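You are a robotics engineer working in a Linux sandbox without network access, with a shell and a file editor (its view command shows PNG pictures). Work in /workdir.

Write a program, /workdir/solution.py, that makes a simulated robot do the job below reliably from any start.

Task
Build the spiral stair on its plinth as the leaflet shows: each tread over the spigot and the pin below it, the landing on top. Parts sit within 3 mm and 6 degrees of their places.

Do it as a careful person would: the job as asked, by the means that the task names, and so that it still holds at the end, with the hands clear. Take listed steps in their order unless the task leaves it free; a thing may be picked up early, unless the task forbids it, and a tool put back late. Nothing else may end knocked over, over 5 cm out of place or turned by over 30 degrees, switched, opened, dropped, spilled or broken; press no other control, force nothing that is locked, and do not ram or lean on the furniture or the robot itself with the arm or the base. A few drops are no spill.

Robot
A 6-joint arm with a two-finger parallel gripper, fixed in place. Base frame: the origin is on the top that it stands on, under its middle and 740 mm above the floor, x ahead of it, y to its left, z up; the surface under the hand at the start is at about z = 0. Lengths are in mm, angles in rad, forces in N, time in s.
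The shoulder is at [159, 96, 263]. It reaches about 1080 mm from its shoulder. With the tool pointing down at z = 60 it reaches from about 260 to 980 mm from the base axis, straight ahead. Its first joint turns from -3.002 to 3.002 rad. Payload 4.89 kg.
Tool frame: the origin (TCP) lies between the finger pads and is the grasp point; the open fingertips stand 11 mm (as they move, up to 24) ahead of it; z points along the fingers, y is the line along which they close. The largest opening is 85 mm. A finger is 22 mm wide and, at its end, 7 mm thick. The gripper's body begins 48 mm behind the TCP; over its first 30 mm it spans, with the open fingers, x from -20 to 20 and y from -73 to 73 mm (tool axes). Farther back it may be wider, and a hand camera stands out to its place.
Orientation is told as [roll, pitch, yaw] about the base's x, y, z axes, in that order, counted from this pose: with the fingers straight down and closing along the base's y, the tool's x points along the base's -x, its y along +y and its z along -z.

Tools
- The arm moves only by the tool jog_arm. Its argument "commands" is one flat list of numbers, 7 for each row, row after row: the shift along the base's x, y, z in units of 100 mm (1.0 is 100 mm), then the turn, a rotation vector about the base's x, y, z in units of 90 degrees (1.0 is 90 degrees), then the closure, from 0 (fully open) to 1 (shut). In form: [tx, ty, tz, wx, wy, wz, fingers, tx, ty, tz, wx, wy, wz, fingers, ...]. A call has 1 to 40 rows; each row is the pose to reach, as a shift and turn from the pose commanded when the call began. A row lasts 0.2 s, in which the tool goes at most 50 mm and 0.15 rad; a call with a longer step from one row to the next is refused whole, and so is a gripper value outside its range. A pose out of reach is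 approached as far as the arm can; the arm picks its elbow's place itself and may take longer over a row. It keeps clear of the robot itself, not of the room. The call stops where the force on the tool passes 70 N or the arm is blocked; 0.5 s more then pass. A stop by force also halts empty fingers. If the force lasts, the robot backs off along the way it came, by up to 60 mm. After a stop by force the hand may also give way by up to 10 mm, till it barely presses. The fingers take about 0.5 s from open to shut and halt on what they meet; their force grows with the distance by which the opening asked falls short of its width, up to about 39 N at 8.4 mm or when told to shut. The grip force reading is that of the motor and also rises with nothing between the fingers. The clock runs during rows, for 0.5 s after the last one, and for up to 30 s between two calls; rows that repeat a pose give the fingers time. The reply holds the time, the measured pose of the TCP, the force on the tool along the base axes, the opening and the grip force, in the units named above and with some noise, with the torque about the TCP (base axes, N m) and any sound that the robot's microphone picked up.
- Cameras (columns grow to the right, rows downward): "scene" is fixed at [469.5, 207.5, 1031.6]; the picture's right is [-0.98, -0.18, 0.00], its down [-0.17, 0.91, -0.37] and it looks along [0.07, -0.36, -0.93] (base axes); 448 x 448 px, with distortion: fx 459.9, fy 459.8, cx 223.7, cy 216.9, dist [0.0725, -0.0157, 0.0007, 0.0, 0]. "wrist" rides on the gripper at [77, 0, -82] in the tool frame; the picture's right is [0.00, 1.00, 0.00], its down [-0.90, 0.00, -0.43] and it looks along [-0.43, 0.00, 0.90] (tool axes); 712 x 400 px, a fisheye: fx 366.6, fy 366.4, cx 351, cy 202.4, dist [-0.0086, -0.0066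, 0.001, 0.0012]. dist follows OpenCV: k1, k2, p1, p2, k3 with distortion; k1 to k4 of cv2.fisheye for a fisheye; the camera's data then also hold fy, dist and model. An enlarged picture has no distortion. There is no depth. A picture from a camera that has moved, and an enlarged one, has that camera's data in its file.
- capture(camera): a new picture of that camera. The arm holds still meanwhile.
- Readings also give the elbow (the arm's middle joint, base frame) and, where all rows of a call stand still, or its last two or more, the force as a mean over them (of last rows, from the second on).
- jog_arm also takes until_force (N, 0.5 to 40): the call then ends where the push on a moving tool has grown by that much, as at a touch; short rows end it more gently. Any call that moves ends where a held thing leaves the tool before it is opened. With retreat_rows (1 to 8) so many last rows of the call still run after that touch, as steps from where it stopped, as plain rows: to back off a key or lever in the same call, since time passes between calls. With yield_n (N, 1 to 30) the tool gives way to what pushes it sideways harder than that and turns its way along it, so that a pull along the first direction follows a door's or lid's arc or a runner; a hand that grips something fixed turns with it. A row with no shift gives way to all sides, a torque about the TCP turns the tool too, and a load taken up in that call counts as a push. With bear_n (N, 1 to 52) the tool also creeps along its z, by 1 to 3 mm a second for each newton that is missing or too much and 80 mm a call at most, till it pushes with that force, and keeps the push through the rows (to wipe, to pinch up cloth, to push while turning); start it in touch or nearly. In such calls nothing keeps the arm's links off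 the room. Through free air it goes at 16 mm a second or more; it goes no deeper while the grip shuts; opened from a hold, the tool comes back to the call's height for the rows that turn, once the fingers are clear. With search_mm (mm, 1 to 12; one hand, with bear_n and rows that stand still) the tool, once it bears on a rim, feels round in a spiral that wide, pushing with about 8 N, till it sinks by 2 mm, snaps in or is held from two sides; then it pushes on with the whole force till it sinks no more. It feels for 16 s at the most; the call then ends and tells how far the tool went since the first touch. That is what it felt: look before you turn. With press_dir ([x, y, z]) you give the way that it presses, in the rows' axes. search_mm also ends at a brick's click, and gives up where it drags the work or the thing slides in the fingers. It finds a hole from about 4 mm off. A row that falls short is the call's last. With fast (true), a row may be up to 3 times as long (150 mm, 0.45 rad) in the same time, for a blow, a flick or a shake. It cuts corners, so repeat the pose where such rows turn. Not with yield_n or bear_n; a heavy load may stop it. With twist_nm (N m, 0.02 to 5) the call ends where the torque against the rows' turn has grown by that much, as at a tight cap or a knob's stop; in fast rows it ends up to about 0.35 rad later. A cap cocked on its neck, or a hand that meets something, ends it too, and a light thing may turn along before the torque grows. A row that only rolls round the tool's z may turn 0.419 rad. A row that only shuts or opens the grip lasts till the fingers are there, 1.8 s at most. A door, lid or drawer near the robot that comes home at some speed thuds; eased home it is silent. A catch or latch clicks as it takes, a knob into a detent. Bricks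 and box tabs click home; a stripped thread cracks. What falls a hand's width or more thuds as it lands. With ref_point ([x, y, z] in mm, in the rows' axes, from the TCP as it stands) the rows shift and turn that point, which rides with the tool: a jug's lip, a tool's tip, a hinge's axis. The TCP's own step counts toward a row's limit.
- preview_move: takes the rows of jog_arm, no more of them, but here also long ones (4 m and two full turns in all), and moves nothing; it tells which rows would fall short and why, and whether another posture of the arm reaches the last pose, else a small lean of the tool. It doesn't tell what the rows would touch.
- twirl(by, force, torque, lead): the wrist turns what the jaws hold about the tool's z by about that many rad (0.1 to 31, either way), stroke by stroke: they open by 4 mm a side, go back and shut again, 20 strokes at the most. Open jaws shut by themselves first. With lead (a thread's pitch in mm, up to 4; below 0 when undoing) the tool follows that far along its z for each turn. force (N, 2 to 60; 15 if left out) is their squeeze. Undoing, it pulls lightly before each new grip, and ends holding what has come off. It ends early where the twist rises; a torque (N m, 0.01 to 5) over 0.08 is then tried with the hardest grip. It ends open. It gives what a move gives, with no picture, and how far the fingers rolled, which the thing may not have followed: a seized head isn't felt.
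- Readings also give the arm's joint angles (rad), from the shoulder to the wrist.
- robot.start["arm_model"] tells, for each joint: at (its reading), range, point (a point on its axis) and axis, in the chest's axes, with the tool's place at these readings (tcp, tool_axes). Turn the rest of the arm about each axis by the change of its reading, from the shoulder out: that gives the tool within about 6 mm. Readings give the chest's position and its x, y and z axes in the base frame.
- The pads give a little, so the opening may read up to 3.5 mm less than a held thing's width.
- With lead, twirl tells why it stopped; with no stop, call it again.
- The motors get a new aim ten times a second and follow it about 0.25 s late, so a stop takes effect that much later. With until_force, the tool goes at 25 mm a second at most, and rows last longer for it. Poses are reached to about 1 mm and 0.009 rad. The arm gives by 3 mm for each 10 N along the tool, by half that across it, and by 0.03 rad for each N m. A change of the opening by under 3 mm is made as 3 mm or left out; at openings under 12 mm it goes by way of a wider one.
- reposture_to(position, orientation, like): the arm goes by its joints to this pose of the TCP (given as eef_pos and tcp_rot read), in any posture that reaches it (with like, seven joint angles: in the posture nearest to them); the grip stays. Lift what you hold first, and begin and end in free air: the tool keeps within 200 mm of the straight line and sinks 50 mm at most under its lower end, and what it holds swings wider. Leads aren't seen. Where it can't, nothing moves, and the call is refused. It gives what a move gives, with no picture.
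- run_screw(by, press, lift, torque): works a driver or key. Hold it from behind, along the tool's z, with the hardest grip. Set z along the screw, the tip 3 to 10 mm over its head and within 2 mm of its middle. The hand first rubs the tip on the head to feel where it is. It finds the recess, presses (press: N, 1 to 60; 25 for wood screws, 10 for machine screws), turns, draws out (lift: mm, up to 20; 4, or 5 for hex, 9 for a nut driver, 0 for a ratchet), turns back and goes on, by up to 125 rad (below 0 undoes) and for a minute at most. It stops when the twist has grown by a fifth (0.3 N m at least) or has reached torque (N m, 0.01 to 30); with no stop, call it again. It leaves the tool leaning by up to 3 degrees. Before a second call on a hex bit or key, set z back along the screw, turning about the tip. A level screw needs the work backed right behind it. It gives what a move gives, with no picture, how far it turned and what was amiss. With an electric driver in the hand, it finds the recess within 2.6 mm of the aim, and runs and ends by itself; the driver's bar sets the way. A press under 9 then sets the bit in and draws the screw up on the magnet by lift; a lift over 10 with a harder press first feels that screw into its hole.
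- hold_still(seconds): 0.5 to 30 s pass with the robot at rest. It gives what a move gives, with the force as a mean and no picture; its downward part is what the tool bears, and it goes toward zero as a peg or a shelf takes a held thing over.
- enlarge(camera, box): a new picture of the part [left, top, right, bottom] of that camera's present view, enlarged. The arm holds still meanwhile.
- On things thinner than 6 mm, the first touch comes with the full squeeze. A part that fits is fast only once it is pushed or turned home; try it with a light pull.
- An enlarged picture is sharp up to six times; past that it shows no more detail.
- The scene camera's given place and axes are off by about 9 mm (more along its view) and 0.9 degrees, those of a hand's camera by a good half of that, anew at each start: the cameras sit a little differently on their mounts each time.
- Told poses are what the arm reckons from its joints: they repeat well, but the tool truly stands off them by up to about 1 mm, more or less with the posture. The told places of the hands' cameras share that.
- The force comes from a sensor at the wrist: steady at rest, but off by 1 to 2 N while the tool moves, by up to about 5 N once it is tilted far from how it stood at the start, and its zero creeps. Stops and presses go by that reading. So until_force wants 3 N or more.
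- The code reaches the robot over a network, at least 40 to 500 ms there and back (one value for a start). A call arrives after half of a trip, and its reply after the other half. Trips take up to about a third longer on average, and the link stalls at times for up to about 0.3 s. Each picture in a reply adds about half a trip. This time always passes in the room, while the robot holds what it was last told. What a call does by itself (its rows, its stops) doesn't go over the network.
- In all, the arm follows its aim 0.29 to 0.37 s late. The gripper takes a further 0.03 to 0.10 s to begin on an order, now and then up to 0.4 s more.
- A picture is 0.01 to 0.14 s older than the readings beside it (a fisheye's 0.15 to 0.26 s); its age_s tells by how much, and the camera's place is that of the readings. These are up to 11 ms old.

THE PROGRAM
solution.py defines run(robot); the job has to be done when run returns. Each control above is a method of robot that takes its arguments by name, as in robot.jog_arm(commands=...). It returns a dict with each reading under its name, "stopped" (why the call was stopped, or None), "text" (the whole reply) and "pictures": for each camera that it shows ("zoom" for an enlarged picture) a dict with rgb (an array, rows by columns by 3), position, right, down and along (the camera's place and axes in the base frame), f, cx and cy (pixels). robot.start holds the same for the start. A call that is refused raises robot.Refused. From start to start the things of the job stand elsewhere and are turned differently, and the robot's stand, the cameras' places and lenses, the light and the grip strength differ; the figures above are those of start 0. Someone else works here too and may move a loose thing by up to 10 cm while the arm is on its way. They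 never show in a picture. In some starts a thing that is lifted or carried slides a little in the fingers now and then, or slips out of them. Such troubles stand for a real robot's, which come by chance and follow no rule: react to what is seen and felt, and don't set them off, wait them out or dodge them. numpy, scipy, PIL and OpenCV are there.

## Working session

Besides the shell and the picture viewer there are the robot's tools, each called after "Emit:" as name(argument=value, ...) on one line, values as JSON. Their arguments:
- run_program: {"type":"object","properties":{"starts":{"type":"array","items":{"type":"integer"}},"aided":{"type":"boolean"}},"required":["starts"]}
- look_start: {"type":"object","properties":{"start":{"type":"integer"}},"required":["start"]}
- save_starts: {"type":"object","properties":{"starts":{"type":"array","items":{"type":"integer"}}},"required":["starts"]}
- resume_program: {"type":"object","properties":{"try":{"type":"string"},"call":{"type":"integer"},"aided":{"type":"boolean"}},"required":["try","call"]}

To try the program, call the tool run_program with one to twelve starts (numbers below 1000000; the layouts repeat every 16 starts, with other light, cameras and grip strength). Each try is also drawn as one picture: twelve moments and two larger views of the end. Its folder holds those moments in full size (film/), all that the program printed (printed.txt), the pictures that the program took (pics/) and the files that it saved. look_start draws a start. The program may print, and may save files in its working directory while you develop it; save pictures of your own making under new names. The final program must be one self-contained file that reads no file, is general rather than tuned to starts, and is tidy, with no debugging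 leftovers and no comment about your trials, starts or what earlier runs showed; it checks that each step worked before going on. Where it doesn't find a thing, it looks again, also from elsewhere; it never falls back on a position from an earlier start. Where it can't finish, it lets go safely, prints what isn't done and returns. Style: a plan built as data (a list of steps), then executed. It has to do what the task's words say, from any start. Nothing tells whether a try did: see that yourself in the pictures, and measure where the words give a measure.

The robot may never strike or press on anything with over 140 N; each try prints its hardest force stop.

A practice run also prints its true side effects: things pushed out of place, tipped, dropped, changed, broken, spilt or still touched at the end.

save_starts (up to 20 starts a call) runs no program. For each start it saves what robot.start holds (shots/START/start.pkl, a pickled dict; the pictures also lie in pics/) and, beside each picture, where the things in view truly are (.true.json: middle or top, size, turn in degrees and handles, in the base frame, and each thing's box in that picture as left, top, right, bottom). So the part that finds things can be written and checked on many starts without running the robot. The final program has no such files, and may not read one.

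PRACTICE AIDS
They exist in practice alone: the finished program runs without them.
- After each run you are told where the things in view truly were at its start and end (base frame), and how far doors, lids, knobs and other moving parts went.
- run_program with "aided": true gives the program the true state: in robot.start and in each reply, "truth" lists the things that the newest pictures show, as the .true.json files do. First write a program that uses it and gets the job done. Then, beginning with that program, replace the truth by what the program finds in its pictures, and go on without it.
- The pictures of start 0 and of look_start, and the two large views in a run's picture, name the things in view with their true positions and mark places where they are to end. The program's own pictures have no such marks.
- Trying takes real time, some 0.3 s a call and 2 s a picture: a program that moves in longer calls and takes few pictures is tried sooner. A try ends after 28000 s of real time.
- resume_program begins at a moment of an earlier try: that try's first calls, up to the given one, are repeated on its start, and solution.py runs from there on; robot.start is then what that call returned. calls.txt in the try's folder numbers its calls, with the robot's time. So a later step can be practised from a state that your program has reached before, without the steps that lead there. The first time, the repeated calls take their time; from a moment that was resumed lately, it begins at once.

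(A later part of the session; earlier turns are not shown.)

```bash
cd /workdir && cat src/p0_head.py src/p1*.py src/p2*.py
```

```text
"""Builds the model spiral stair: five treads and the landing, each over the spigot and the pin below it.

Things are found by colour, then measured by fitting their shapes to the edges in enlarged pictures.
Lengths are in mm and angles in rad; a pose is a 4 x 4 matrix, in the base frame unless said otherwise.
"""
import copy
import heapq
import re
from collections import namedtuple
from contextlib import suppress
from functools import cached_property, lru_cache
from itertools import combinations, dropwhile, islice, product

import cv2
import numpy as np
from numpy.linalg import norm
from scipy.optimize import least_squares
from scipy.spatial import ConvexHull
from scipy.spatial.transform import Rotation
# ---------------------------------------------------------------- poses

UP = np.array([0.0, 0.0, 1.0])
LEVEL = np.array([1.0, 1.0, 0.0])            # a factor that takes the height out of a vector
FINGERS_DOWN = np.diag([-1.0, 1.0, -1.0])


def pose(rotation=None, position=(0.0, 0.0, 0.0)):
    matrix = np.eye(4)
    if rotation is not None:
        matrix[:3, :3] = rotation
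    matrix[:3, 3] = position
    return matrix


def cross(a, b):
    return np.array([a[1] * b[2] - a[2] * b[1], a[2] * b[0] - a[0] * b[2], a[0] * b[1] - a[1] * b[0]])


def frame(x_axis, y_axis, position):
    return pose(np.array([x_axis, y_axis, cross(x_axis, y_axis)]).T, position)


def turn(vector):
    return cv2.Rodrigues(np.asarray(vector, float))[0]


def turn_vector(rotation):
    return Rotation.from_matrix(rotation).as_rotvec()


def about_z(angle):
    return turn(UP * angle)


def inverse(matrix):
    return pose(matrix[:3, :3].T, -matrix[:3, :3].T @ matrix[:3, 3])


def apply(matrix, points):
    return np.asarray(points, float) @ matrix[:3, :3].T + matrix[:3, 3]


def shifted(matrix, offset):
    return pose(matrix[:3, :3], matrix[:3, 3] + offset)


def nudged(matrix, change):
    """The pose shifted by change[:3] and turned about its own origin by change[3:]."""
    return pose(turn(change[3:]) @ matrix[:3, :3], matrix[:3, 3] + change[:3])


def swung(matrix, centre, angle):
    """The pose turned about the vertical through the centre."""
    return pose(about_z(angle), centre) @ shifted(matrix, -centre)


def heading(matrix):
    return np.arctan2(matrix[1, 0], matrix[0, 0])


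def levelled(matrix):
    return pose(about_z(heading(matrix)), matrix[:3, 3])


def lean(matrix):
    return np.arccos(np.clip(matrix[2, 2], -1.0, 1.0))


def difference(first, second):
    """Distance and angle between two poses."""
    return norm(first[:3, 3] - second[:3, 3]), norm(turn_vector(first[:3, :3] @ second[:3, :3].T))


def alike(first, second, distance, angle):
    return bool(np.less(difference(first, second), (distance, angle)).all())


def unit(vectors):
    return vectors / np.maximum(norm(vectors, axis=-1, keepdims=True), 1e-9)


def wrap(angle):
    return (angle + np.pi) % (2 * np.pi) - np.pi


def polar(radius, angle, height=0.0):
    radius, angle, height = np.broadcast_arrays(radius, angle, height)
    return np.stack([radius * np.cos(angle), radius * np.sin(angle), height], -1)


def box_corners(xs, ys, zs):
    return np.array([[x, y, z] for x in xs for y in ys for z in zs], float)


# ---------------------------------------------------------------- shapes

class Shape:
    """A rigid thing as a set of convex solids, with the edges that a camera may see of it."""

    def __init__(self, name):
        self.name = name
        self.solids = []                     # bounding planes, and centre and radius of a ball around
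        self.wire = np.zeros((0, 3))         # points along the solids' edges
        self.creases = np.zeros((0, 6))      # point, direction
        self.flanks = np.zeros((0, 5))       # point on an upright axis, radius, slope

    def add_wire(self, points):
        wire = np.vstack([self.wire, points])
        self.wire = wire[np.unique((wire / 3).round(), axis=0, return_index=True)[1]]
        self.low, self.high = wire.min(0), wire.max(0)
        self.middle = (self.low + self.high) / 2
        self.radius = norm(wire - self.middle, axis=1).max()
        return self

    def solid(self, corners):
        hull, centre = ConvexHull(corners), corners.mean(0)
        self.solids.append((np.unique(hull.equations.round(5), axis=0), centre, norm(corners - centre, axis=1).max()))
        pairs = {tuple(sorted(pair)) for face in hull.simplices for pair in combinations(face, 2)}
        return self.add_wire(np.vstack([corners] + [
            np.linspace(corners[a], corners[b], int(norm(corners[a] - corners[b]) / 4) + 2) for a, b in pairs]))

    def join(self, other, place):
        """Adds another shape, which stands upright at the pose."""
        rotation, back = place[:3, :3], inverse(place)
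        self.solids += [(planes @ back, apply(place, centre), radius) for planes, centre, radius in other.solids]
        creases = np.c_[apply(place, other.creases[:, :3]), other.creases[:, 3:] @ rotation.T]
        self.creases = np.vstack([self.creases, creases])
        self.flanks = np.vstack([self.flanks, np.c_[apply(place, other.flanks[:, :3]), other.flanks[:, 3:]]])
        return self.add_wire(apply(place, other.wire))

    def crease(self, start, end, spacing=2.0):
        count = max(1, round(norm(end - start) / spacing))
        points = start + np.outer((np.arange(count) + 0.5) / count, end - start)
        self.creases = np.vstack([self.creases, np.c_[points, np.tile(unit(end - start), (count, 1))]])
        return self

    def slab(self, outline, low, high, spacing=2.0):
        for level in (low, high):
            for start, end in zip(outline, np.roll(outline, -1, 0)):
                self.crease(start + UP * level, end + UP * level, spacing)
        return self.solid(np.vstack([outline + UP * low, outline + UP * high]))

    def ring(self, centre, radius, spacing=1.5):
        angles = np.linspace(0, 2 * np.pi, max(10, round(2 * np.pi * radius / spacing)), endpoint=False)
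        self.creases = np.vstack([self.creases, np.c_[centre + polar(radius, angles), polar(1.0, angles + np.pi / 2)]])
        return self

    def turned(self, centre, profile, rims=(), spacing=1.5):
        """A turned piece from its (radius, height) profile; rims lists the profile's sharp corners."""
        around = np.linspace(0, 2 * np.pi, 16, endpoint=False)
        for (r0, z0), (r1, z1) in zip(profile, profile[1:]):
            count = max(1, round((z1 - z0) / spacing))
            part = (np.arange(count) + 0.5) / count
            axis = centre + np.outer(z0 + part * (z1 - z0), UP)
            slope = np.full(count, (r1 - r0) / (z1 - z0))
            self.flanks = np.vstack([self.flanks, np.c_[axis, r0 + part * (r1 - r0), slope]])
        for radius, height in (profile[i] for i in rims):
            self.ring(centre + UP * height, radius, spacing)
        return self.solid(np.vstack([centre + polar(r, around, z) for r, z in profile]))

    @lru_cache(maxsize=3000)
    def edges(self, eye):
        """Points and directions of those creases and outlines that can be seen from the eye."""
        axis, radius, slope = self.flanks[:, :3], self.flanks[:, 3], self.flanks[:, 4]
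        sight = eye - axis
        cosine = (radius + slope * sight[:, 2]) / np.maximum(norm(sight[:, :2], axis=1), 1e-6)
        found = [self.creases]
        for side in (-1, 1):
            angle = np.arctan2(sight[:, 1], sight[:, 0]) + side * np.arccos(np.clip(cosine, -1, 1))
            outline = np.c_[axis + polar(radius, angle), unit(polar(slope, angle, 1.0))]
            found.append(outline[abs(cosine) < 0.95])
        found = np.vstack(found)
        return np.hsplit(found[~self.hides(found[:, :3], np.array(eye), -0.15)], 2)

    def hides(self, points, eye, margin):
        """Which points lie behind or inside the shape, grown by the margin."""
        hidden = np.zeros(len(points), bool)
        sights = unit(points - eye)
        for planes, centre, radius in self.solids:
            aside = norm(centre - eye) ** 2 - (sights @ (centre - eye)) ** 2
            near = ~hidden & (aside < (radius + 2) ** 2)
            start = points[near] @ planes[:, :3].T + planes[:, 3] - margin
            rate = (eye - points[near]) @ planes[:, :3].T + 1e-9
            enter = np.where(rate < 0, -start / rate, 0.0).max(1, initial=0.0)
            leave = np.where(rate > 0, -start / rate, 1.0).min(1, initial=1.0)
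            hidden[near] = enter < leave
        return hidden

    def holds(self, points, margin):
        """Whether any of the points lies in the shape, grown by the margin."""
        points = points[((points > self.low - margin - 1) & (points < self.high + margin + 1)).all(1)]
        return len(points) > 0 and any(((points @ planes[:, :3].T + planes[:, 3]).max(1) < margin).any()
                                       for planes, _, _ in self.solids)


def clash(first, first_place, second, second_place, margin):
    """Whether two shapes come nearer to each other than the margin."""
    between = inverse(first_place) @ second_place
    if norm(apply(between, second.middle) - first.middle) > first.radius + second.radius + margin:
        return False
    return first.holds(apply(between, second.wire), margin) or second.holds(apply(inverse(between), first.wire), margin)
# ---------------------------------------------------------------- the kit and the hand

RISE = 24.0                                  # height of a hub
PIN_RADIUS = 72.0                            # pins and feet stand this far from the stair's axis
STEP_ANGLE = np.radians(45.0)                # from a tread's foot to its pin
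PLINTH_TOP = 22.0
PLINTH_PIN_ANGLE = np.radians(-2.5)
SPIGOT_HEIGHT = 12.0
BOARD_TOP = 8.0                              # the parts are laid out on boards, or lie beside them
AXIS = np.zeros(3)


def add_spigot_and_pin(shape, level, pin_angle):
    shape.turned(AXIS, [(5.9, level), (5.9, level + 8.7), (3.8, level + SPIGOT_HEIGHT)], (0, 2), 1.2)
    pin = [(2.9, level), (2.9, level + 5.2), (1.2, level + 7.8)]
    return shape.turned(polar(PIN_RADIUS, pin_angle), pin, (0, 2), 1.0)


def stair_part(name, last_angle, balusters):
    """Hub, plate, foot and balusters. The origin is under the hub; angles are in degrees here."""
    shape = Shape(name).turned(AXIS, [(14.85, 0.0), (14.85, RISE)], (0, 1))
    rim = polar(86.0, np.radians(np.linspace(-29.0, last_angle, 9)))
    shape.face = np.vstack([polar(13.3, np.radians(-58.3)), rim, polar(13.3, np.radians(last_angle + 29.3))])
    shape.slab(shape.face, 18.0, 23.7)
    foot = polar(PIN_RADIUS, -STEP_ANGLE / 2)
    shape.turned(foot, [(6.7, 0.0), (6.7, 18.0)], (0,)).ring(foot, 3.4).ring(AXIS, 6.4)
    for post in polar(PIN_RADIUS, np.radians(balusters)):
        shape.turned(post, [(2.3, 23.7), (2.3, 68.0)], (0,))
        shape.turned(post, [(2.3, 68.0), (3.6, 71.0), (2.0, 75.0)], (2,), 1.0)
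    return shape


def make_tread():
    return add_spigot_and_pin(stair_part("tread", 29.0, [-22.5]), RISE, STEP_ANGLE / 2)


def make_landing():
    shape = stair_part("landing", 64.0, [-22.5, 17.75, 58.0])
    shape.turned(AXIS, [(6.8, RISE), (6.8, 68.2), (3.8, 72.0)], (0,))
    shape.turned(AXIS, [(3.8, 72.0), (7.5, 79.2), (3.1, 87.0)], (2,))
    rail = polar(PIN_RADIUS, np.radians(np.linspace(-22.5, 58.0, 5)), 66.0)
    for ends in zip(rail, rail[1:]):
        shape.solid(np.vstack([end + box_corners((-2, 2), (-2, 2), (-2, 2)) for end in ends]))
    return shape


def make_plinth():
    shape = Shape("plinth")
    shape.face = polar(88.9 * np.sqrt(2), np.radians([45, 135, 225, 315]))
    shape.slab(shape.face, 7.8, PLINTH_TOP - 0.8, 4.0).solid(box_corners((-88, 88), (-88, 88), (0, 7)))
    shape.turned(polar(PIN_RADIUS, PLINTH_PIN_ANGLE), [(8.2, PLINTH_TOP - 1), (8.2, PLINTH_TOP + 0.1)], (1,), 0.7)
    return add_spigot_and_pin(shape, PLINTH_TOP, PLINTH_PIN_ANGLE)


TREAD, LANDING, PLINTH = make_tread(), make_landing(), make_plinth()
STAIRWELL = Shape("room for the stair").turned(AXIS, [(90.0, PLINTH_TOP), (90.0, 300.0)])
# The leaflet stands on a sloping card; its origin is the middle of the lower edge, with x pointing backward.
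LEAFLET_SLOPE = np.array([156.0, 0.0, 263.0])
LEAFLET = Shape("leaflet").solid(np.vstack([box_corners((0, 193), (-212, 212), (0,)),
                                            box_corners((150, 193), (-212, 212), (266,))]))
WALL_BEHIND_LEAFLET = 200.0                  # from the leaflet's lower edge
POST = np.array([-45.0, -185.0, 0.0])        # stands on the robot's own base plate
STAND = (Shape("robot's stand").solid(box_corners((-110, 138), (-238, 110), (68, 100)))
         .solid(POST + box_corners((-50, 50), (-45, 45), (100, 600)))
         .turned(np.array([60.0, 0.0, 0.0]), [(76, 100), (62, 340)]))
WRIST = Shape("wrist").solid(box_corners((-145, 50), (-190, 45), (-50, 50)))
FOREARM = Shape("forearm").solid(box_corners((0, 390), (-45, 55), (-45, 45)))


def seat(level):
    """The place of the stair's part number `level`, from 0, in the plinth's axes."""
    return pose(about_z(PLINTH_PIN_ANGLE + (level + 0.5) * STEP_ANGLE), UP * (PLINTH_TOP + level * RISE))


@lru_cache(maxsize=None)
def stances(shape):
    """How a part may be turned when it rests: upright, on either side, upside down."""
    tips = [(0, 0), (90, -109)] + ([(90, 144), (170, 18)] if shape is LANDING else [(90, 109), (133, 109)])
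    return [turn(polar(angle, toward + np.pi / 2)) for angle, toward in np.radians(tips)]


def resting(shape, rotation, spot, height):
    """The pose of a part that is turned so and rests at that height, with its middle over the spot."""
    return pose(rotation, (spot - rotation @ shape.middle) * LEVEL + UP * (height - (shape.wire @ rotation[2]).min()))


def fingertip(opening):
    """How far the fingertips stand ahead of the TCP."""
    return np.interp(opening, [0, 17, 34, 51, 68, 85], [24.0, 24.5, 23.5, 21.0, 17.0, 11.0])


@lru_cache(maxsize=None)
def finger_shape(opening):
    """Pads, fingers and their links, in tool axes."""
    shape, inner, tip = Shape("fingers"), opening / 2, fingertip(opening)
    outer = 62 + opening / 8
    pieces = [(11, [(inner, tip), (inner + 7, tip), (inner + 8, tip - 38), (inner, tip - 38)]),
              (14, [(inner + 3, tip - 20), (inner + 12, tip - 20), (inner + 28, tip - 46), (inner + 3, tip - 50)]),
              (20, [(inner + 2, tip - 40), (inner + 28, tip - 46), (outer, -58), (outer, -80), (10, -80), (10, -60)])]
    for side, (half_width, outline) in product((-1, 1), pieces):
        shape.solid(np.array([[x, side * y, z] for x in (-half_width, half_width) for y, z in outline], float))
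    return shape


@lru_cache(maxsize=None)
def hand_shape(opening):
    """The gripper with its camera and the arm's last link, in tool axes."""
    shape = Shape("hand").join(finger_shape(opening), np.eye(4))
    shape.solid(box_corners((-20, 20), (-40, 40), (-80, -48)))
    shape.solid(box_corners((-58, 60), (-18, 18), (-130, -84)))
    shape.solid(box_corners((60, 100), (-14, 14), (-115, -77)))
    return shape.turned(AXIS, [(52, -300), (52, -190), (39, -76)])
```

```bash
cd /workdir && cat src/p3*.py src/p4*.py
```

```text
# ---------------------------------------------------------------- pictures

SURE = 0.55                                  # share of a thing's edges that a picture must bear out
CERTAIN = 0.72                               # at this share no better fit is looked for


class View:
    """A picture with its camera. `told` is the camera's pose as reported, `camera` the corrected one."""

    def __init__(self, picture, correction=np.eye(4)):
        self.rgb = np.asarray(picture["rgb"])
        axes = np.column_stack([picture["right"], picture["down"], picture["along"]])
        self.told = pose(Rotation.from_matrix(axes).as_matrix(), picture["position"])
        self.camera = self.told @ correction
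        self.focal = float(picture["f"])
        self.centre = np.array([picture["cx"], picture["cy"]], float)
        self.lens = picture.get("model")
        self.distortion = picture.get("dist")
        self.blockers = []                   # (shape, pose) of things that stand in the way
        self._gradients = {}

    def halved(self):
        """The view at half its size, in which soft edges stand out better from the grain."""
        view = copy.copy(self)
        view.rgb = cv2.resize(self.rgb, None, fx=0.5, fy=0.5, interpolation=cv2.INTER_AREA)
        view.focal, view.centre, view._gradients = self.focal / 2, (self.centre - 0.5) / 2, {}
        return view

    def pixels(self, local):
        """Pixels of points given in the camera's own axes."""
        if self.lens == "fisheye":
            radius = np.maximum(norm(local[..., :2], axis=-1, keepdims=True), 1e-9)
            angle = np.arctan2(radius, local[..., 2:])
            bend = np.polyval([*self.distortion[3::-1], 1.0], np.minimum(angle, 1.3) ** 2)
            return self.centre + self.focal * local[..., :2] * angle * bend / radius
        flat = local[..., :2] / np.maximum(local[..., 2:], 1.0)
        if self.lens == "radial":
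            square = np.minimum((flat ** 2).sum(-1, keepdims=True), 1.0)
            flat = flat * (1 + self.distortion[0] * square + self.distortion[1] * square ** 2)
        return self.centre + self.focal * flat

    def project(self, points):
        return self.pixels(apply(inverse(self.camera), points))

    def frames(self, pixels, border=4):
        return ((pixels > border) & (pixels < np.array(self.rgb.shape[1::-1]) - 1 - border)).all(-1)

    def shows(self, points):
        seen = self.frames(self.project(points))
        for shape, place in self.blockers:
            back = inverse(place)
            seen[seen] = ~shape.hides(apply(back, points[seen]), apply(back, self.camera[:3, 3]), 1.0)
        return seen

    def gradients(self, blur):
        """Gradients of brightness and of two colour ratios, alike in light and shade."""
        if blur not in self._gradients:
            logs = np.log(cv2.GaussianBlur(self.rgb.astype(np.float32), (0, 0), blur) + 14.0)
            mixed = cv2.transform(logs, np.array([[0.33, 0.33, 0.33], [2.0, -2.0, 0.0], [0.0, 1.5, -1.5]]))
            self._gradients[blur] = [cv2.Sobel(mixed, cv2.CV_32F, *way, scale=blur / 8) for way in ((1, 0), (0, 1))]
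        return self._gradients[blur]

    def trace(self, place, points, directions):
        """The pixels of edge points of a shape at the pose, and the edges' normals there."""
        pixels, ahead = self.pixels(apply(inverse(self.camera) @ place, [points, points + 0.1 * directions]))
        return pixels, unit(ahead - pixels)[:, ::-1] * [1, -1]

    def sketch(self, shape, place, stride=1):
        """A quick trace of the shape's edges, as if nothing stood in the way."""
        eye = apply(inverse(place), self.camera[:3, 3])
        grid = 2.0 ** round(np.log2(norm(eye) / 7))
        points, directions = shape.edges(tuple(np.round(eye / grid) * grid + 0.1))
        pixels, normals = self.trace(place, points[::stride], directions[::stride])
        framed = self.frames(pixels)
        return pixels[framed], normals[framed]

    def visible_edges(self, shape, place):
        """The shape's visible edge points (own axes), their pixels and the edges' normals there."""
        points, directions = shape.edges(tuple(apply(inverse(place), self.camera[:3, 3])))
        seen = self.shows(apply(place, points))
        return points[seen], *self.trace(place, points[seen], directions[seen])

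    def match(self, shape, place, reach):
        """Pairs each visible edge point with the likeliest edge in the picture within `reach` pixels."""
        points, pixels, normals = self.visible_edges(shape, place)
        if not len(points):
            return points, pixels, normals, np.zeros(0)
        blur = 1.0 if reach < 10 else 1.8
        offsets = np.arange(-np.ceil(reach) - 1, np.ceil(reach) + 2)
        spots = pixels[:, None] + offsets[:, None] * normals[:, None]
        by_x, by_y = (sample(image, spots) for image in self.gradients(blur))
        nx, ny = normals.T[:, :, None, None]
        across, along = norm(by_x * nx + by_y * ny, axis=2), norm(by_y * nx - by_x * ny, axis=2)
        before, here, after = across[:, :-2], across[:, 1:-1], across[:, 2:]
        strength = np.maximum(here - 2.0 * along[:, 1:-1] - 0.012, 0.0) * (here >= before) * (here > after)
        quality = strength / (strength + 0.03)
        best = (quality * np.exp(-0.7 * (offsets[1:-1] / reach) ** 2)).argmax(1)
        at = np.arange(len(points)), best
        fine = 0.5 * (after[at] - before[at]) / np.maximum(2 * here[at] - before[at] - after[at], 1e-6)
        found = pixels + (offsets[1:-1][best] + np.clip(fine, -0.5, 0.5))[:, None] * normals
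        return points, found, normals, quality[at]

    def support(self, shape, place):
        """The share of the shape's visible edges that the picture bears out, and their number."""
        quality = self.match(shape, place, 1.0)[3]
        return (np.minimum(quality / 0.3, 1.0).mean() if len(quality) else 0.0), len(quality)


def sample(image, spots):
    return cv2.remap(image, np.clip(spots, -9999, 9999).astype(np.float32), None, cv2.INTER_LINEAR)


def fit_edges(layout, spread, reaches):
    """Least-squares fit of a few numbers to the edges in some views.

    layout(numbers) gives (view, shape, pose) triples; `spread` is how far from zero each number is expected.
    """
    spread = np.asarray(spread, float)
    numbers = np.zeros(len(spread))
    for reach in reaches:
        matches = [view.match(shape, place, reach) for view, shape, place in layout(numbers * spread)]
        quality = np.concatenate([match[3] for match in matches])

        def misses(trial):
            return np.concatenate([((view.project(apply(place, points)) - found) * normals).sum(1)
                                   for (view, _, place), (points, found, normals, _)
                                   in zip(layout(trial * spread), matches)])

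        miss = misses(numbers)
        slopes = np.column_stack([(misses(numbers + step) - miss) * 100 for step in np.eye(len(spread)) / 100])
        change = np.zeros(len(spread))
        for scale in np.maximum(reach * np.array([0.6, 0.4, 0.3, 0.2, 0.2]), 0.6):
            weights = quality / (1 + ((miss + slopes @ change) / scale) ** 2) ** 2 / (3 * scale) ** 2
            change = -np.linalg.solve(slopes.T * weights @ slopes + np.eye(len(spread)),
                                      slopes.T @ (weights * miss) + numbers)
        numbers += change
    return numbers * spread


def refine(view, shape, place, spread, reach=0.06):
    """The pose near `place` that fits the picture best; its edges may start off by `reach` of its radius."""
    per_mm = view.focal / norm(apply(place, shape.middle) - view.camera[:3, 3])
    reaches = np.geomspace(max(reach * shape.radius * per_mm, 3.0), 2.0, 7)
    return nudged(place, fit_edges(lambda change: [(view, shape, nudged(place, change))], spread, reaches))


def edge_maps(view, per_mm, cell):
    """For each of twelve directions, in which cells there is an edge that is not of a known thing."""
    unknown = np.ones(view.rgb.shape[:2], np.float32)
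    for shape, place in view.blockers:
        for pixel in view.sketch(shape, place)[0].astype(int).tolist():
            cv2.circle(unknown, pixel, round(1.5 * per_mm), 0.3, -1)
    by_x, by_y = view.gradients(1.8)
    xx, xy, yy = (by_x ** 2).sum(2), (by_x * by_y).sum(2), (by_y ** 2).sum(2)
    across = [np.sqrt(abs(xx * c * c + 2 * xy * c * s + yy * s * s))
              for c, s, _ in polar(1.0, np.arange(12) * np.pi / 12).tolist()]
    for way in range(12):
        strength = np.maximum(across[way] - 1.5 * across[way - 6] - 0.015, 0.0)
        pooled = cv2.dilate(unknown * strength / (strength + 0.06), np.ones((cell + 1 | 1,) * 2))
        yield cv2.GaussianBlur(pooled[::cell, ::cell], (0, 0), 0.8)


def search(view, shape, places, span, coarseness=1):
    """Slides the shape's edges over the picture by up to `span` mm, from each pose. Best poses first."""
    eye, distance = view.camera[:3, 3], max(apply(inverse(view.camera) @ places[0], shape.middle)[2], 50.0)
    per_mm = view.focal / distance
    cell = max(1, round(0.022 * coarseness * shape.radius * per_mm))
    steps = int(span * per_mm / cell) + 1
    maps = np.array([np.pad(edges, steps + 1) for edges in edge_maps(view, per_mm, cell)])
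    windows = np.lib.stride_tricks.sliding_window_view(maps, (2 * steps + 1,) * 2, (1, 2))
    results = []
    for place in places:
        pixels, normals = view.sketch(shape, place, 2 * coarseness - 1)
        ways = np.round(np.arctan2(normals[:, 1], normals[:, 0]) * 12 / np.pi).astype(int) % 12
        columns, rows = np.round(pixels / cell).astype(int).T + 1
        scores = windows[ways, rows, columns].sum(0) / (len(pixels) + 60 / coarseness)
        shift = (np.array(np.unravel_index(scores.argmax(), scores.shape))[::-1] - steps) * cell
        middle = apply(place, shape.middle)
        sight = middle + view.camera[:3, :2] @ shift / per_mm - eye
        level = min(max((middle[2] - eye[2]) / min(sight[2], -1.0), 0.85), 1.15)
        results.append((scores.max(), shifted(place, eye + level * sight - middle)))
    return [place for _, place in sorted(results, key=lambda result: -result[0])]


def locate(view, shape, places, span, tries=3, spread=(5, 5, 5, 0.1, 0.1, 0.1), least_points=60):
    """The best fitting pose from the given guesses, and the share of its edges that the picture bears out."""
    best = places[0], 0.0
    for place in search(view, shape, places, span)[:tries]:
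        for _ in range(2):
            place = refine(view, shape, place, spread)
            share, count = view.support(shape, place)
            if count >= least_points and share > best[1]:
                best = place, share
            if not 0.3 < share < 0.8:
                break
        if best[1] >= 0.8:
            break
    return best


def convincing(view, shape, place, share):
    """Whether a fit is borne out well enough. One that nearly is may pass on its soft edges."""
    return share >= SURE or (share >= SURE - 0.12 and view.halved().support(shape, place)[0] >= SURE + 0.1)


def recognise(view, place, span):
    """The kind of part that fits the picture best near a pose, with its pose and its share of edges borne out."""
    return max(((shape, *locate(view, shape, [place], span)) for shape in (TREAD, LANDING)), key=lambda fit: fit[2])


def tumbled(view, shape, spot, height):
    """Likely poses for a part that rests near the spot, at about that height, and may be turned any way."""
    rests = [resting(shape, rotation, spot, height) for rotation in Rotation.random(12000, 0).as_matrix()]
    guesses = []
    for place in search(view, shape, rests, 50.0, 2)[:50]:
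        middle = apply(place, shape.middle)
        sight = unit(middle - view.camera[:3, 3])
        guesses += [pose(turn(0.07 * np.array(jolt)), middle + 12.0 * farther * sight) @ shifted(place, -middle)
                    for farther, *jolt in product((0, -1, 1), repeat=4)]
    return guesses


def spun(shape, place, angles):
    """The pose turned about the vertical through the shape's middle by each of the angles."""
    return [swung(place, apply(place, shape.middle), angle) for angle in angles]


CELL, MAP_HEIGHT = 5.0, 21.0                 # a map of the bench, at about the height of the plates
BENCH_MAP = np.dstack([*np.meshgrid(*[np.arange(-1150, 1150, CELL)] * 2), np.full((460, 460), MAP_HEIGHT)])


def colour_map(view, weights):
    """A mix of the logarithms of red, green and blue on the map, and which cells are in the picture."""
    pixels = view.project(BENCH_MAP)
    logs = np.log(cv2.GaussianBlur(view.rgb.astype(np.float32), (0, 0), 0.8) + 6.0)
    return sample(logs @ np.float32(weights), pixels), view.frames(pixels, 1)


def patches(view):
    """Spots where something of a part's size, and not yet known, is yellower than its ground. Clearest first."""
    yellow, framed = colour_map(view, (0.6, 0.4, -1.0))
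    yellow = cv2.GaussianBlur(np.where(framed, yellow, np.median(yellow[framed])), (0, 0), 0.8)
    relief = cv2.morphologyEx(yellow, cv2.MORPH_TOPHAT, cv2.getStructuringElement(cv2.MORPH_ELLIPSE, (21, 21)))
    raised = framed & (relief > 0.12)
    raised[raised] = view.shows(BENCH_MAP[raised])
    scores = cv2.GaussianBlur(np.tanh(relief / 0.5) * raised, (0, 0), 3.2)
    peaks = (scores == cv2.dilate(scores, np.ones((11, 11)))) & (scores > 0.22)
    return list(BENCH_MAP[peaks][np.argsort(-scores[peaks])])


def plinth_sighting(view):
    """How clearly a square of the plinth's size is redder than what is around it, and its pose."""
    red, framed = colour_map(view, (1.0, -1.0, 0.0))
    half, best = int(PLINTH.radius / CELL) + 5, (0.0, np.eye(4))
    for angle in np.radians(np.arange(0, 90, 5)):
        inside = np.zeros((2 * half + 1,) * 2, np.float32)
        corners = (PLINTH.face @ about_z(angle).T)[:, :2] / CELL * 0.95 + half
        cv2.fillPoly(inside, [np.round(corners * 16).astype(np.int32)], 1.0, shift=4)
        means, variance, seen = [], 0.004, 1.0
        for area in (inside, cv2.dilate(inside, np.ones((7, 7))) - inside):
            share, first, second = (cv2.filter2D(framed * red ** power, -1, area / area.sum()) for power in range(3))
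            share = np.maximum(share, 0.05)
            means.append(first / share)
            variance, seen = variance + abs(second / share - means[-1] ** 2), seen * share
        scores = (means[0] - means[1]) / np.sqrt(variance) * seen
        if scores.max() > best[0]:
            best = scores.max(), pose(about_z(angle), BENCH_MAP.reshape(-1, 3)[scores.argmax()] * LEVEL)
    return best


def leaflet_pose(views, plinth):
    """The pose near the plinth at which the leaflet's outline best parts white from what is darker."""
    ups, sides = np.linspace(0.08, 0.92, 6), np.linspace(-185, 185, 8)
    whites = [np.log(cv2.medianBlur(np.ascontiguousarray(view.rgb.min(2)), 3) + np.float32(8)) for view in views]

    def outline(inset):
        rim = inset / norm(LEAFLET_SLOPE)
        spots = [(up, side * (210 - inset)) for up in ups for side in (-1, 1)]
        spots += [(up, side) for up in (rim, 1 - rim) for side in sides]
        return np.array([up * LEAFLET_SLOPE + [0, side, 0] for up, side in spots])

    def best_near(origin, degrees, backs, asides, inset):
        offsets, best = box_corners(backs, asides, (0,))[:, None], (-np.inf, None)
        for angle in np.radians(degrees):
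            facing, scores = origin @ pose(about_z(angle)), 0.0
            for view, white in zip(views, whites):
                inside, outside = (view.project(apply(facing, offsets + outline(way * inset))) for way in (1, -1))
                contrast = np.clip(sample(white, inside) - sample(white, outside) - 0.25, -0.3, 0.5)
                scores = scores + (contrast * view.frames(inside, 1) * view.frames(outside, 1)).sum(1)
            if scores.max() > best[0]:
                best = scores.max(), facing @ pose(None, offsets[scores.argmax(), 0])
        return best[1]

    rough = best_near(plinth, np.arange(0, 360, 3), np.arange(50, 340, 10), np.arange(-204, 205, 12), 13)
    return best_near(rough, np.arange(-6, 6.1, 0.75), np.arange(-18, 19, 3), np.arange(-36, 37, 3), 6)
# ---------------------------------------------------------------- the arm

FULL_OPENING = 85.0
ROWS_IN_A_CALL = 28
SPIN_LIMIT = 2.97                            # of the last joint
ELBOW_SPAN = (158.0, 808.0)                  # usable distances from the shoulder to the forearm's end
ELBOW_REAR = 165.0                           # the elbow stays over the stand, as a wall may be right behind it
POST_ROOM = (128.0, 60.0)                    # from the stand's post to the middles of upper arm and forearm


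class Setback(Exception):
    """A step did not work as meant."""


class DeadEnd(Setback):
    """A setback that a further attempt is unlikely to mend."""


def line(start, end, step):
    """Poses along the straight way and the shortest turn, without the first."""
    change = np.r_[end[:3, 3] - start[:3, 3], turn_vector(end[:3, :3] @ start[:3, :3].T)]
    count = int(max(norm(change[:3]) / step, norm(change[3:]) / 0.1)) + 1
    return [nudged(start, change * (k + 1) / count) for k in range(count)]


class Arm:
    """Moves the tool through poses, and knows which of them the arm reaches in its elbow-up posture."""

    def __init__(self, robot):
        self.robot = robot
        self.read(robot.start)
        self.commanded = self.tool
        self.rear = np.array([-1.0, 0.0, 0.0])           # the way to where a wall may be
        self.opening = float(np.clip(self.width, 0.0, FULL_OPENING))
        model = robot.start["arm_model"]
        points, axes = np.array(model["point"]), np.array(model["axis"])
        flat = points - np.outer(points @ axes[1], axes[1])
        wrist = points[5] + axes[5] * ((points[6] - points[5]) @ axes[5])
        self.shoulder = points[0] + robot.start["chest position"]
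        self.upper_length, self.fore_length = norm(flat[3] - flat[1]), norm(flat[4] - flat[3])
        self.upper_offset, self.wrist_offset = (points[[1, 5]] - points[0]) @ axes[1]
        self.wrist_link, self.hand_length = norm(wrist - points[5]), norm(model["tcp"] - wrist)

    def read(self, reply):
        self.tool = pose(Rotation.from_euler("xyz", reply["tcp_rot"]).as_matrix() @ FINGERS_DOWN, reply["eef_pos"])
        self.width = reply["grip_width"]
        return reply

    def outward(self, point):
        return (point - self.shoulder) * LEVEL

    def wrist(self, position, pointing):
        """The wrist's centre, with x along the last link but one and y along the elbow's axis."""
        centre = position - self.hand_length * pointing
        x, y, _ = centre - self.shoulder
        bearing = np.arctan2(y, x) - np.arcsin(min(1.0, self.wrist_offset / np.hypot(x, y)))
        side = np.array([-np.sin(bearing), np.cos(bearing), 0.0])
        return frame(unit(cross(pointing, side)), side, centre)

    def forearm(self, wrist):
        """The forearm's end, with x toward the elbow and y along the elbow's axis."""
        side, end = wrist[:3, 1], apply(wrist, [-self.wrist_link, -self.wrist_offset, 0.0])
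        span = norm(end - self.shoulder)
        cosine = (span ** 2 + self.fore_length ** 2 - self.upper_length ** 2) / (2 * span * self.fore_length)
        return frame(turn(side * np.arccos(np.clip(cosine, -1, 1))) @ (self.shoulder - end) / span, side, end)

    def spin(self, tool):
        """The last joint's angle at a pose of the tool."""
        link = self.wrist(tool[:3, 3], tool[:3, 2])[:3, 0]
        return np.arctan2(link @ tool[:3, 1], -link @ tool[:3, 0])

    def tool_at(self, position, pointing, spin):
        link = self.wrist(position, pointing)[:3, 0]
        return frame(-link, cross(link, pointing), position) @ pose(about_z(spin))

    def reaches(self, tool):
        wrist = self.wrist(tool[:3, 3], tool[:3, 2])
        link, side, forearm = wrist[:3, 0], wrist[:3, 1], self.forearm(wrist)
        ahead, back, end = cross(side, UP), forearm[:3, 0], forearm[:3, 3] - self.shoulder
        if not ELBOW_SPAN[0] < norm(end) < ELBOW_SPAN[1] or end @ ahead < 30 or abs(side @ tool[:3, 2]) > 0.86:
            return False
        elbow = forearm[:3, 3] + self.fore_length * back
        upper_arm = np.linspace(self.shoulder, elbow, 5) + self.upper_offset * side
        links = np.array([upper_arm, np.linspace(elbow, forearm[:3, 3], 5)])
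        if (elbow - self.shoulder) @ ahead < 0 and ((links - self.shoulder) @ self.rear).max() > ELBOW_REAR:
            return False
        pitch = np.arctan2(-back @ ahead, -back[2]) % (2 * np.pi) + np.arctan2(link[2], link @ ahead)
        return (all(norm((links - POST) * LEVEL, axis=2).min(1) > POST_ROOM) and 0.3 < pitch < 4.2
                and abs(np.arctan2(ahead[1], ahead[0])) < 2.9 and abs(self.spin(tool)) < SPIN_LIMIT)

    def keeps_in_reach(self, path):
        """Whether a path stays within the limits above, once it is inside them."""
        return all(dropwhile(lambda inside: not inside, map(self.reaches, path)))

    def swing(self, start, end, step):
        """Poses along a straight way on which the last joint turns evenly, so never through its end."""
        first, last = (np.r_[tool[:3, 3], tool[:3, 2], self.spin(tool)] for tool in (start, end))
        count = int(norm(end[:3, 3] - start[:3, 3]) / step) + 1
        while True:
            path = [self.tool_at(mix[:3], unit(mix[3:6]), mix[6]) for mix in np.linspace(first, last, count + 1)]
            widest = max(difference(a, b)[1] for a, b in zip(path, path[1:]))
            if widest < 0.135 or count > 150:
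                return path[1:]
            count = min(int(count * widest / 0.13) + 1, 151)

    def rows(self, path):
        """The path as the rows of a move, with turns counted on past half a circle."""
        rows, rotation = [], np.zeros(3)
        for tool in path:
            short = turn_vector(tool[:3, :3] @ self.commanded[:3, :3].T)
            long = short - 2 * np.pi * unit(short)
            rotation = long if norm(long - rotation) < norm(short - rotation) else short
            rows += [*(tool - self.commanded)[:3, 3] / 100, *rotation / (np.pi / 2), 1 - self.opening / FULL_OPENING]
        return [float(number) for number in rows]

    def first_refused(self, path):
        """Asks the robot about the path. Returns the first pose that it would not reach, if any."""
        picked = path[::-1][::len(path) // 39 + 1][::-1]
        try:
            text = self.robot.preview_move(commands=self.rows(picked))["text"]
        except self.robot.Refused:
            return picked[0]
        row = re.search(r"\(row (\d+):", text)
        return picked[int(row[1]) - 1 if row else 0] if "fall short" in text else None

    def jog(self, path, **options):
        """One call's worth of a move. Returns why it did not get to the end, if so."""
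        for rows in (path, path[-1:] * 3):
            reply = self.read(self.robot.jog_arm(commands=self.rows(rows), **options))
            self.commanded = path[-1]
            if reply["stopped"] or "out of reach" in reply["text"]:
                break
            if alike(self.tool, self.commanded, 7.0, 0.04):
                return None
        self.commanded = self.tool
        return reply["stopped"] or "the arm fell short"

    def follow(self, path, **options):
        """Moves through the poses and lets the arm settle. Returns why it stopped early, if it did."""
        path = path if options else path + path[-1:]
        pieces = (path[first:first + ROWS_IN_A_CALL] for first in range(0, len(path), ROWS_IN_A_CALL))
        return next(filter(None, (self.jog(piece, **options) for piece in pieces)), None)

    def move(self, path, **options):
        reason = self.follow(path, **options)
        if reason:
            raise Setback(reason)

    def slide(self, goal, step=20.0, **options):
        """Goes straight from the commanded pose to the goal, or as far as it gets."""
        return self.follow(line(self.commanded, goal, step), **options)

    def settle(self):
        """Rests a moment, and draws away from anything that pushes on the tool."""
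        push = np.array(self.read(self.robot.hold_still(seconds=0.5))["ft_force"])
        if norm(push) > 8.0:
            self.slide(shifted(self.commanded, 25.0 * unit(push)), 5.0)
        if not alike(self.tool, self.commanded, 2.0, 0.02):
            self.commanded = self.tool

    def set_opening(self, opening):
        self.opening = opening
        self.follow([self.commanded] * 2)
```

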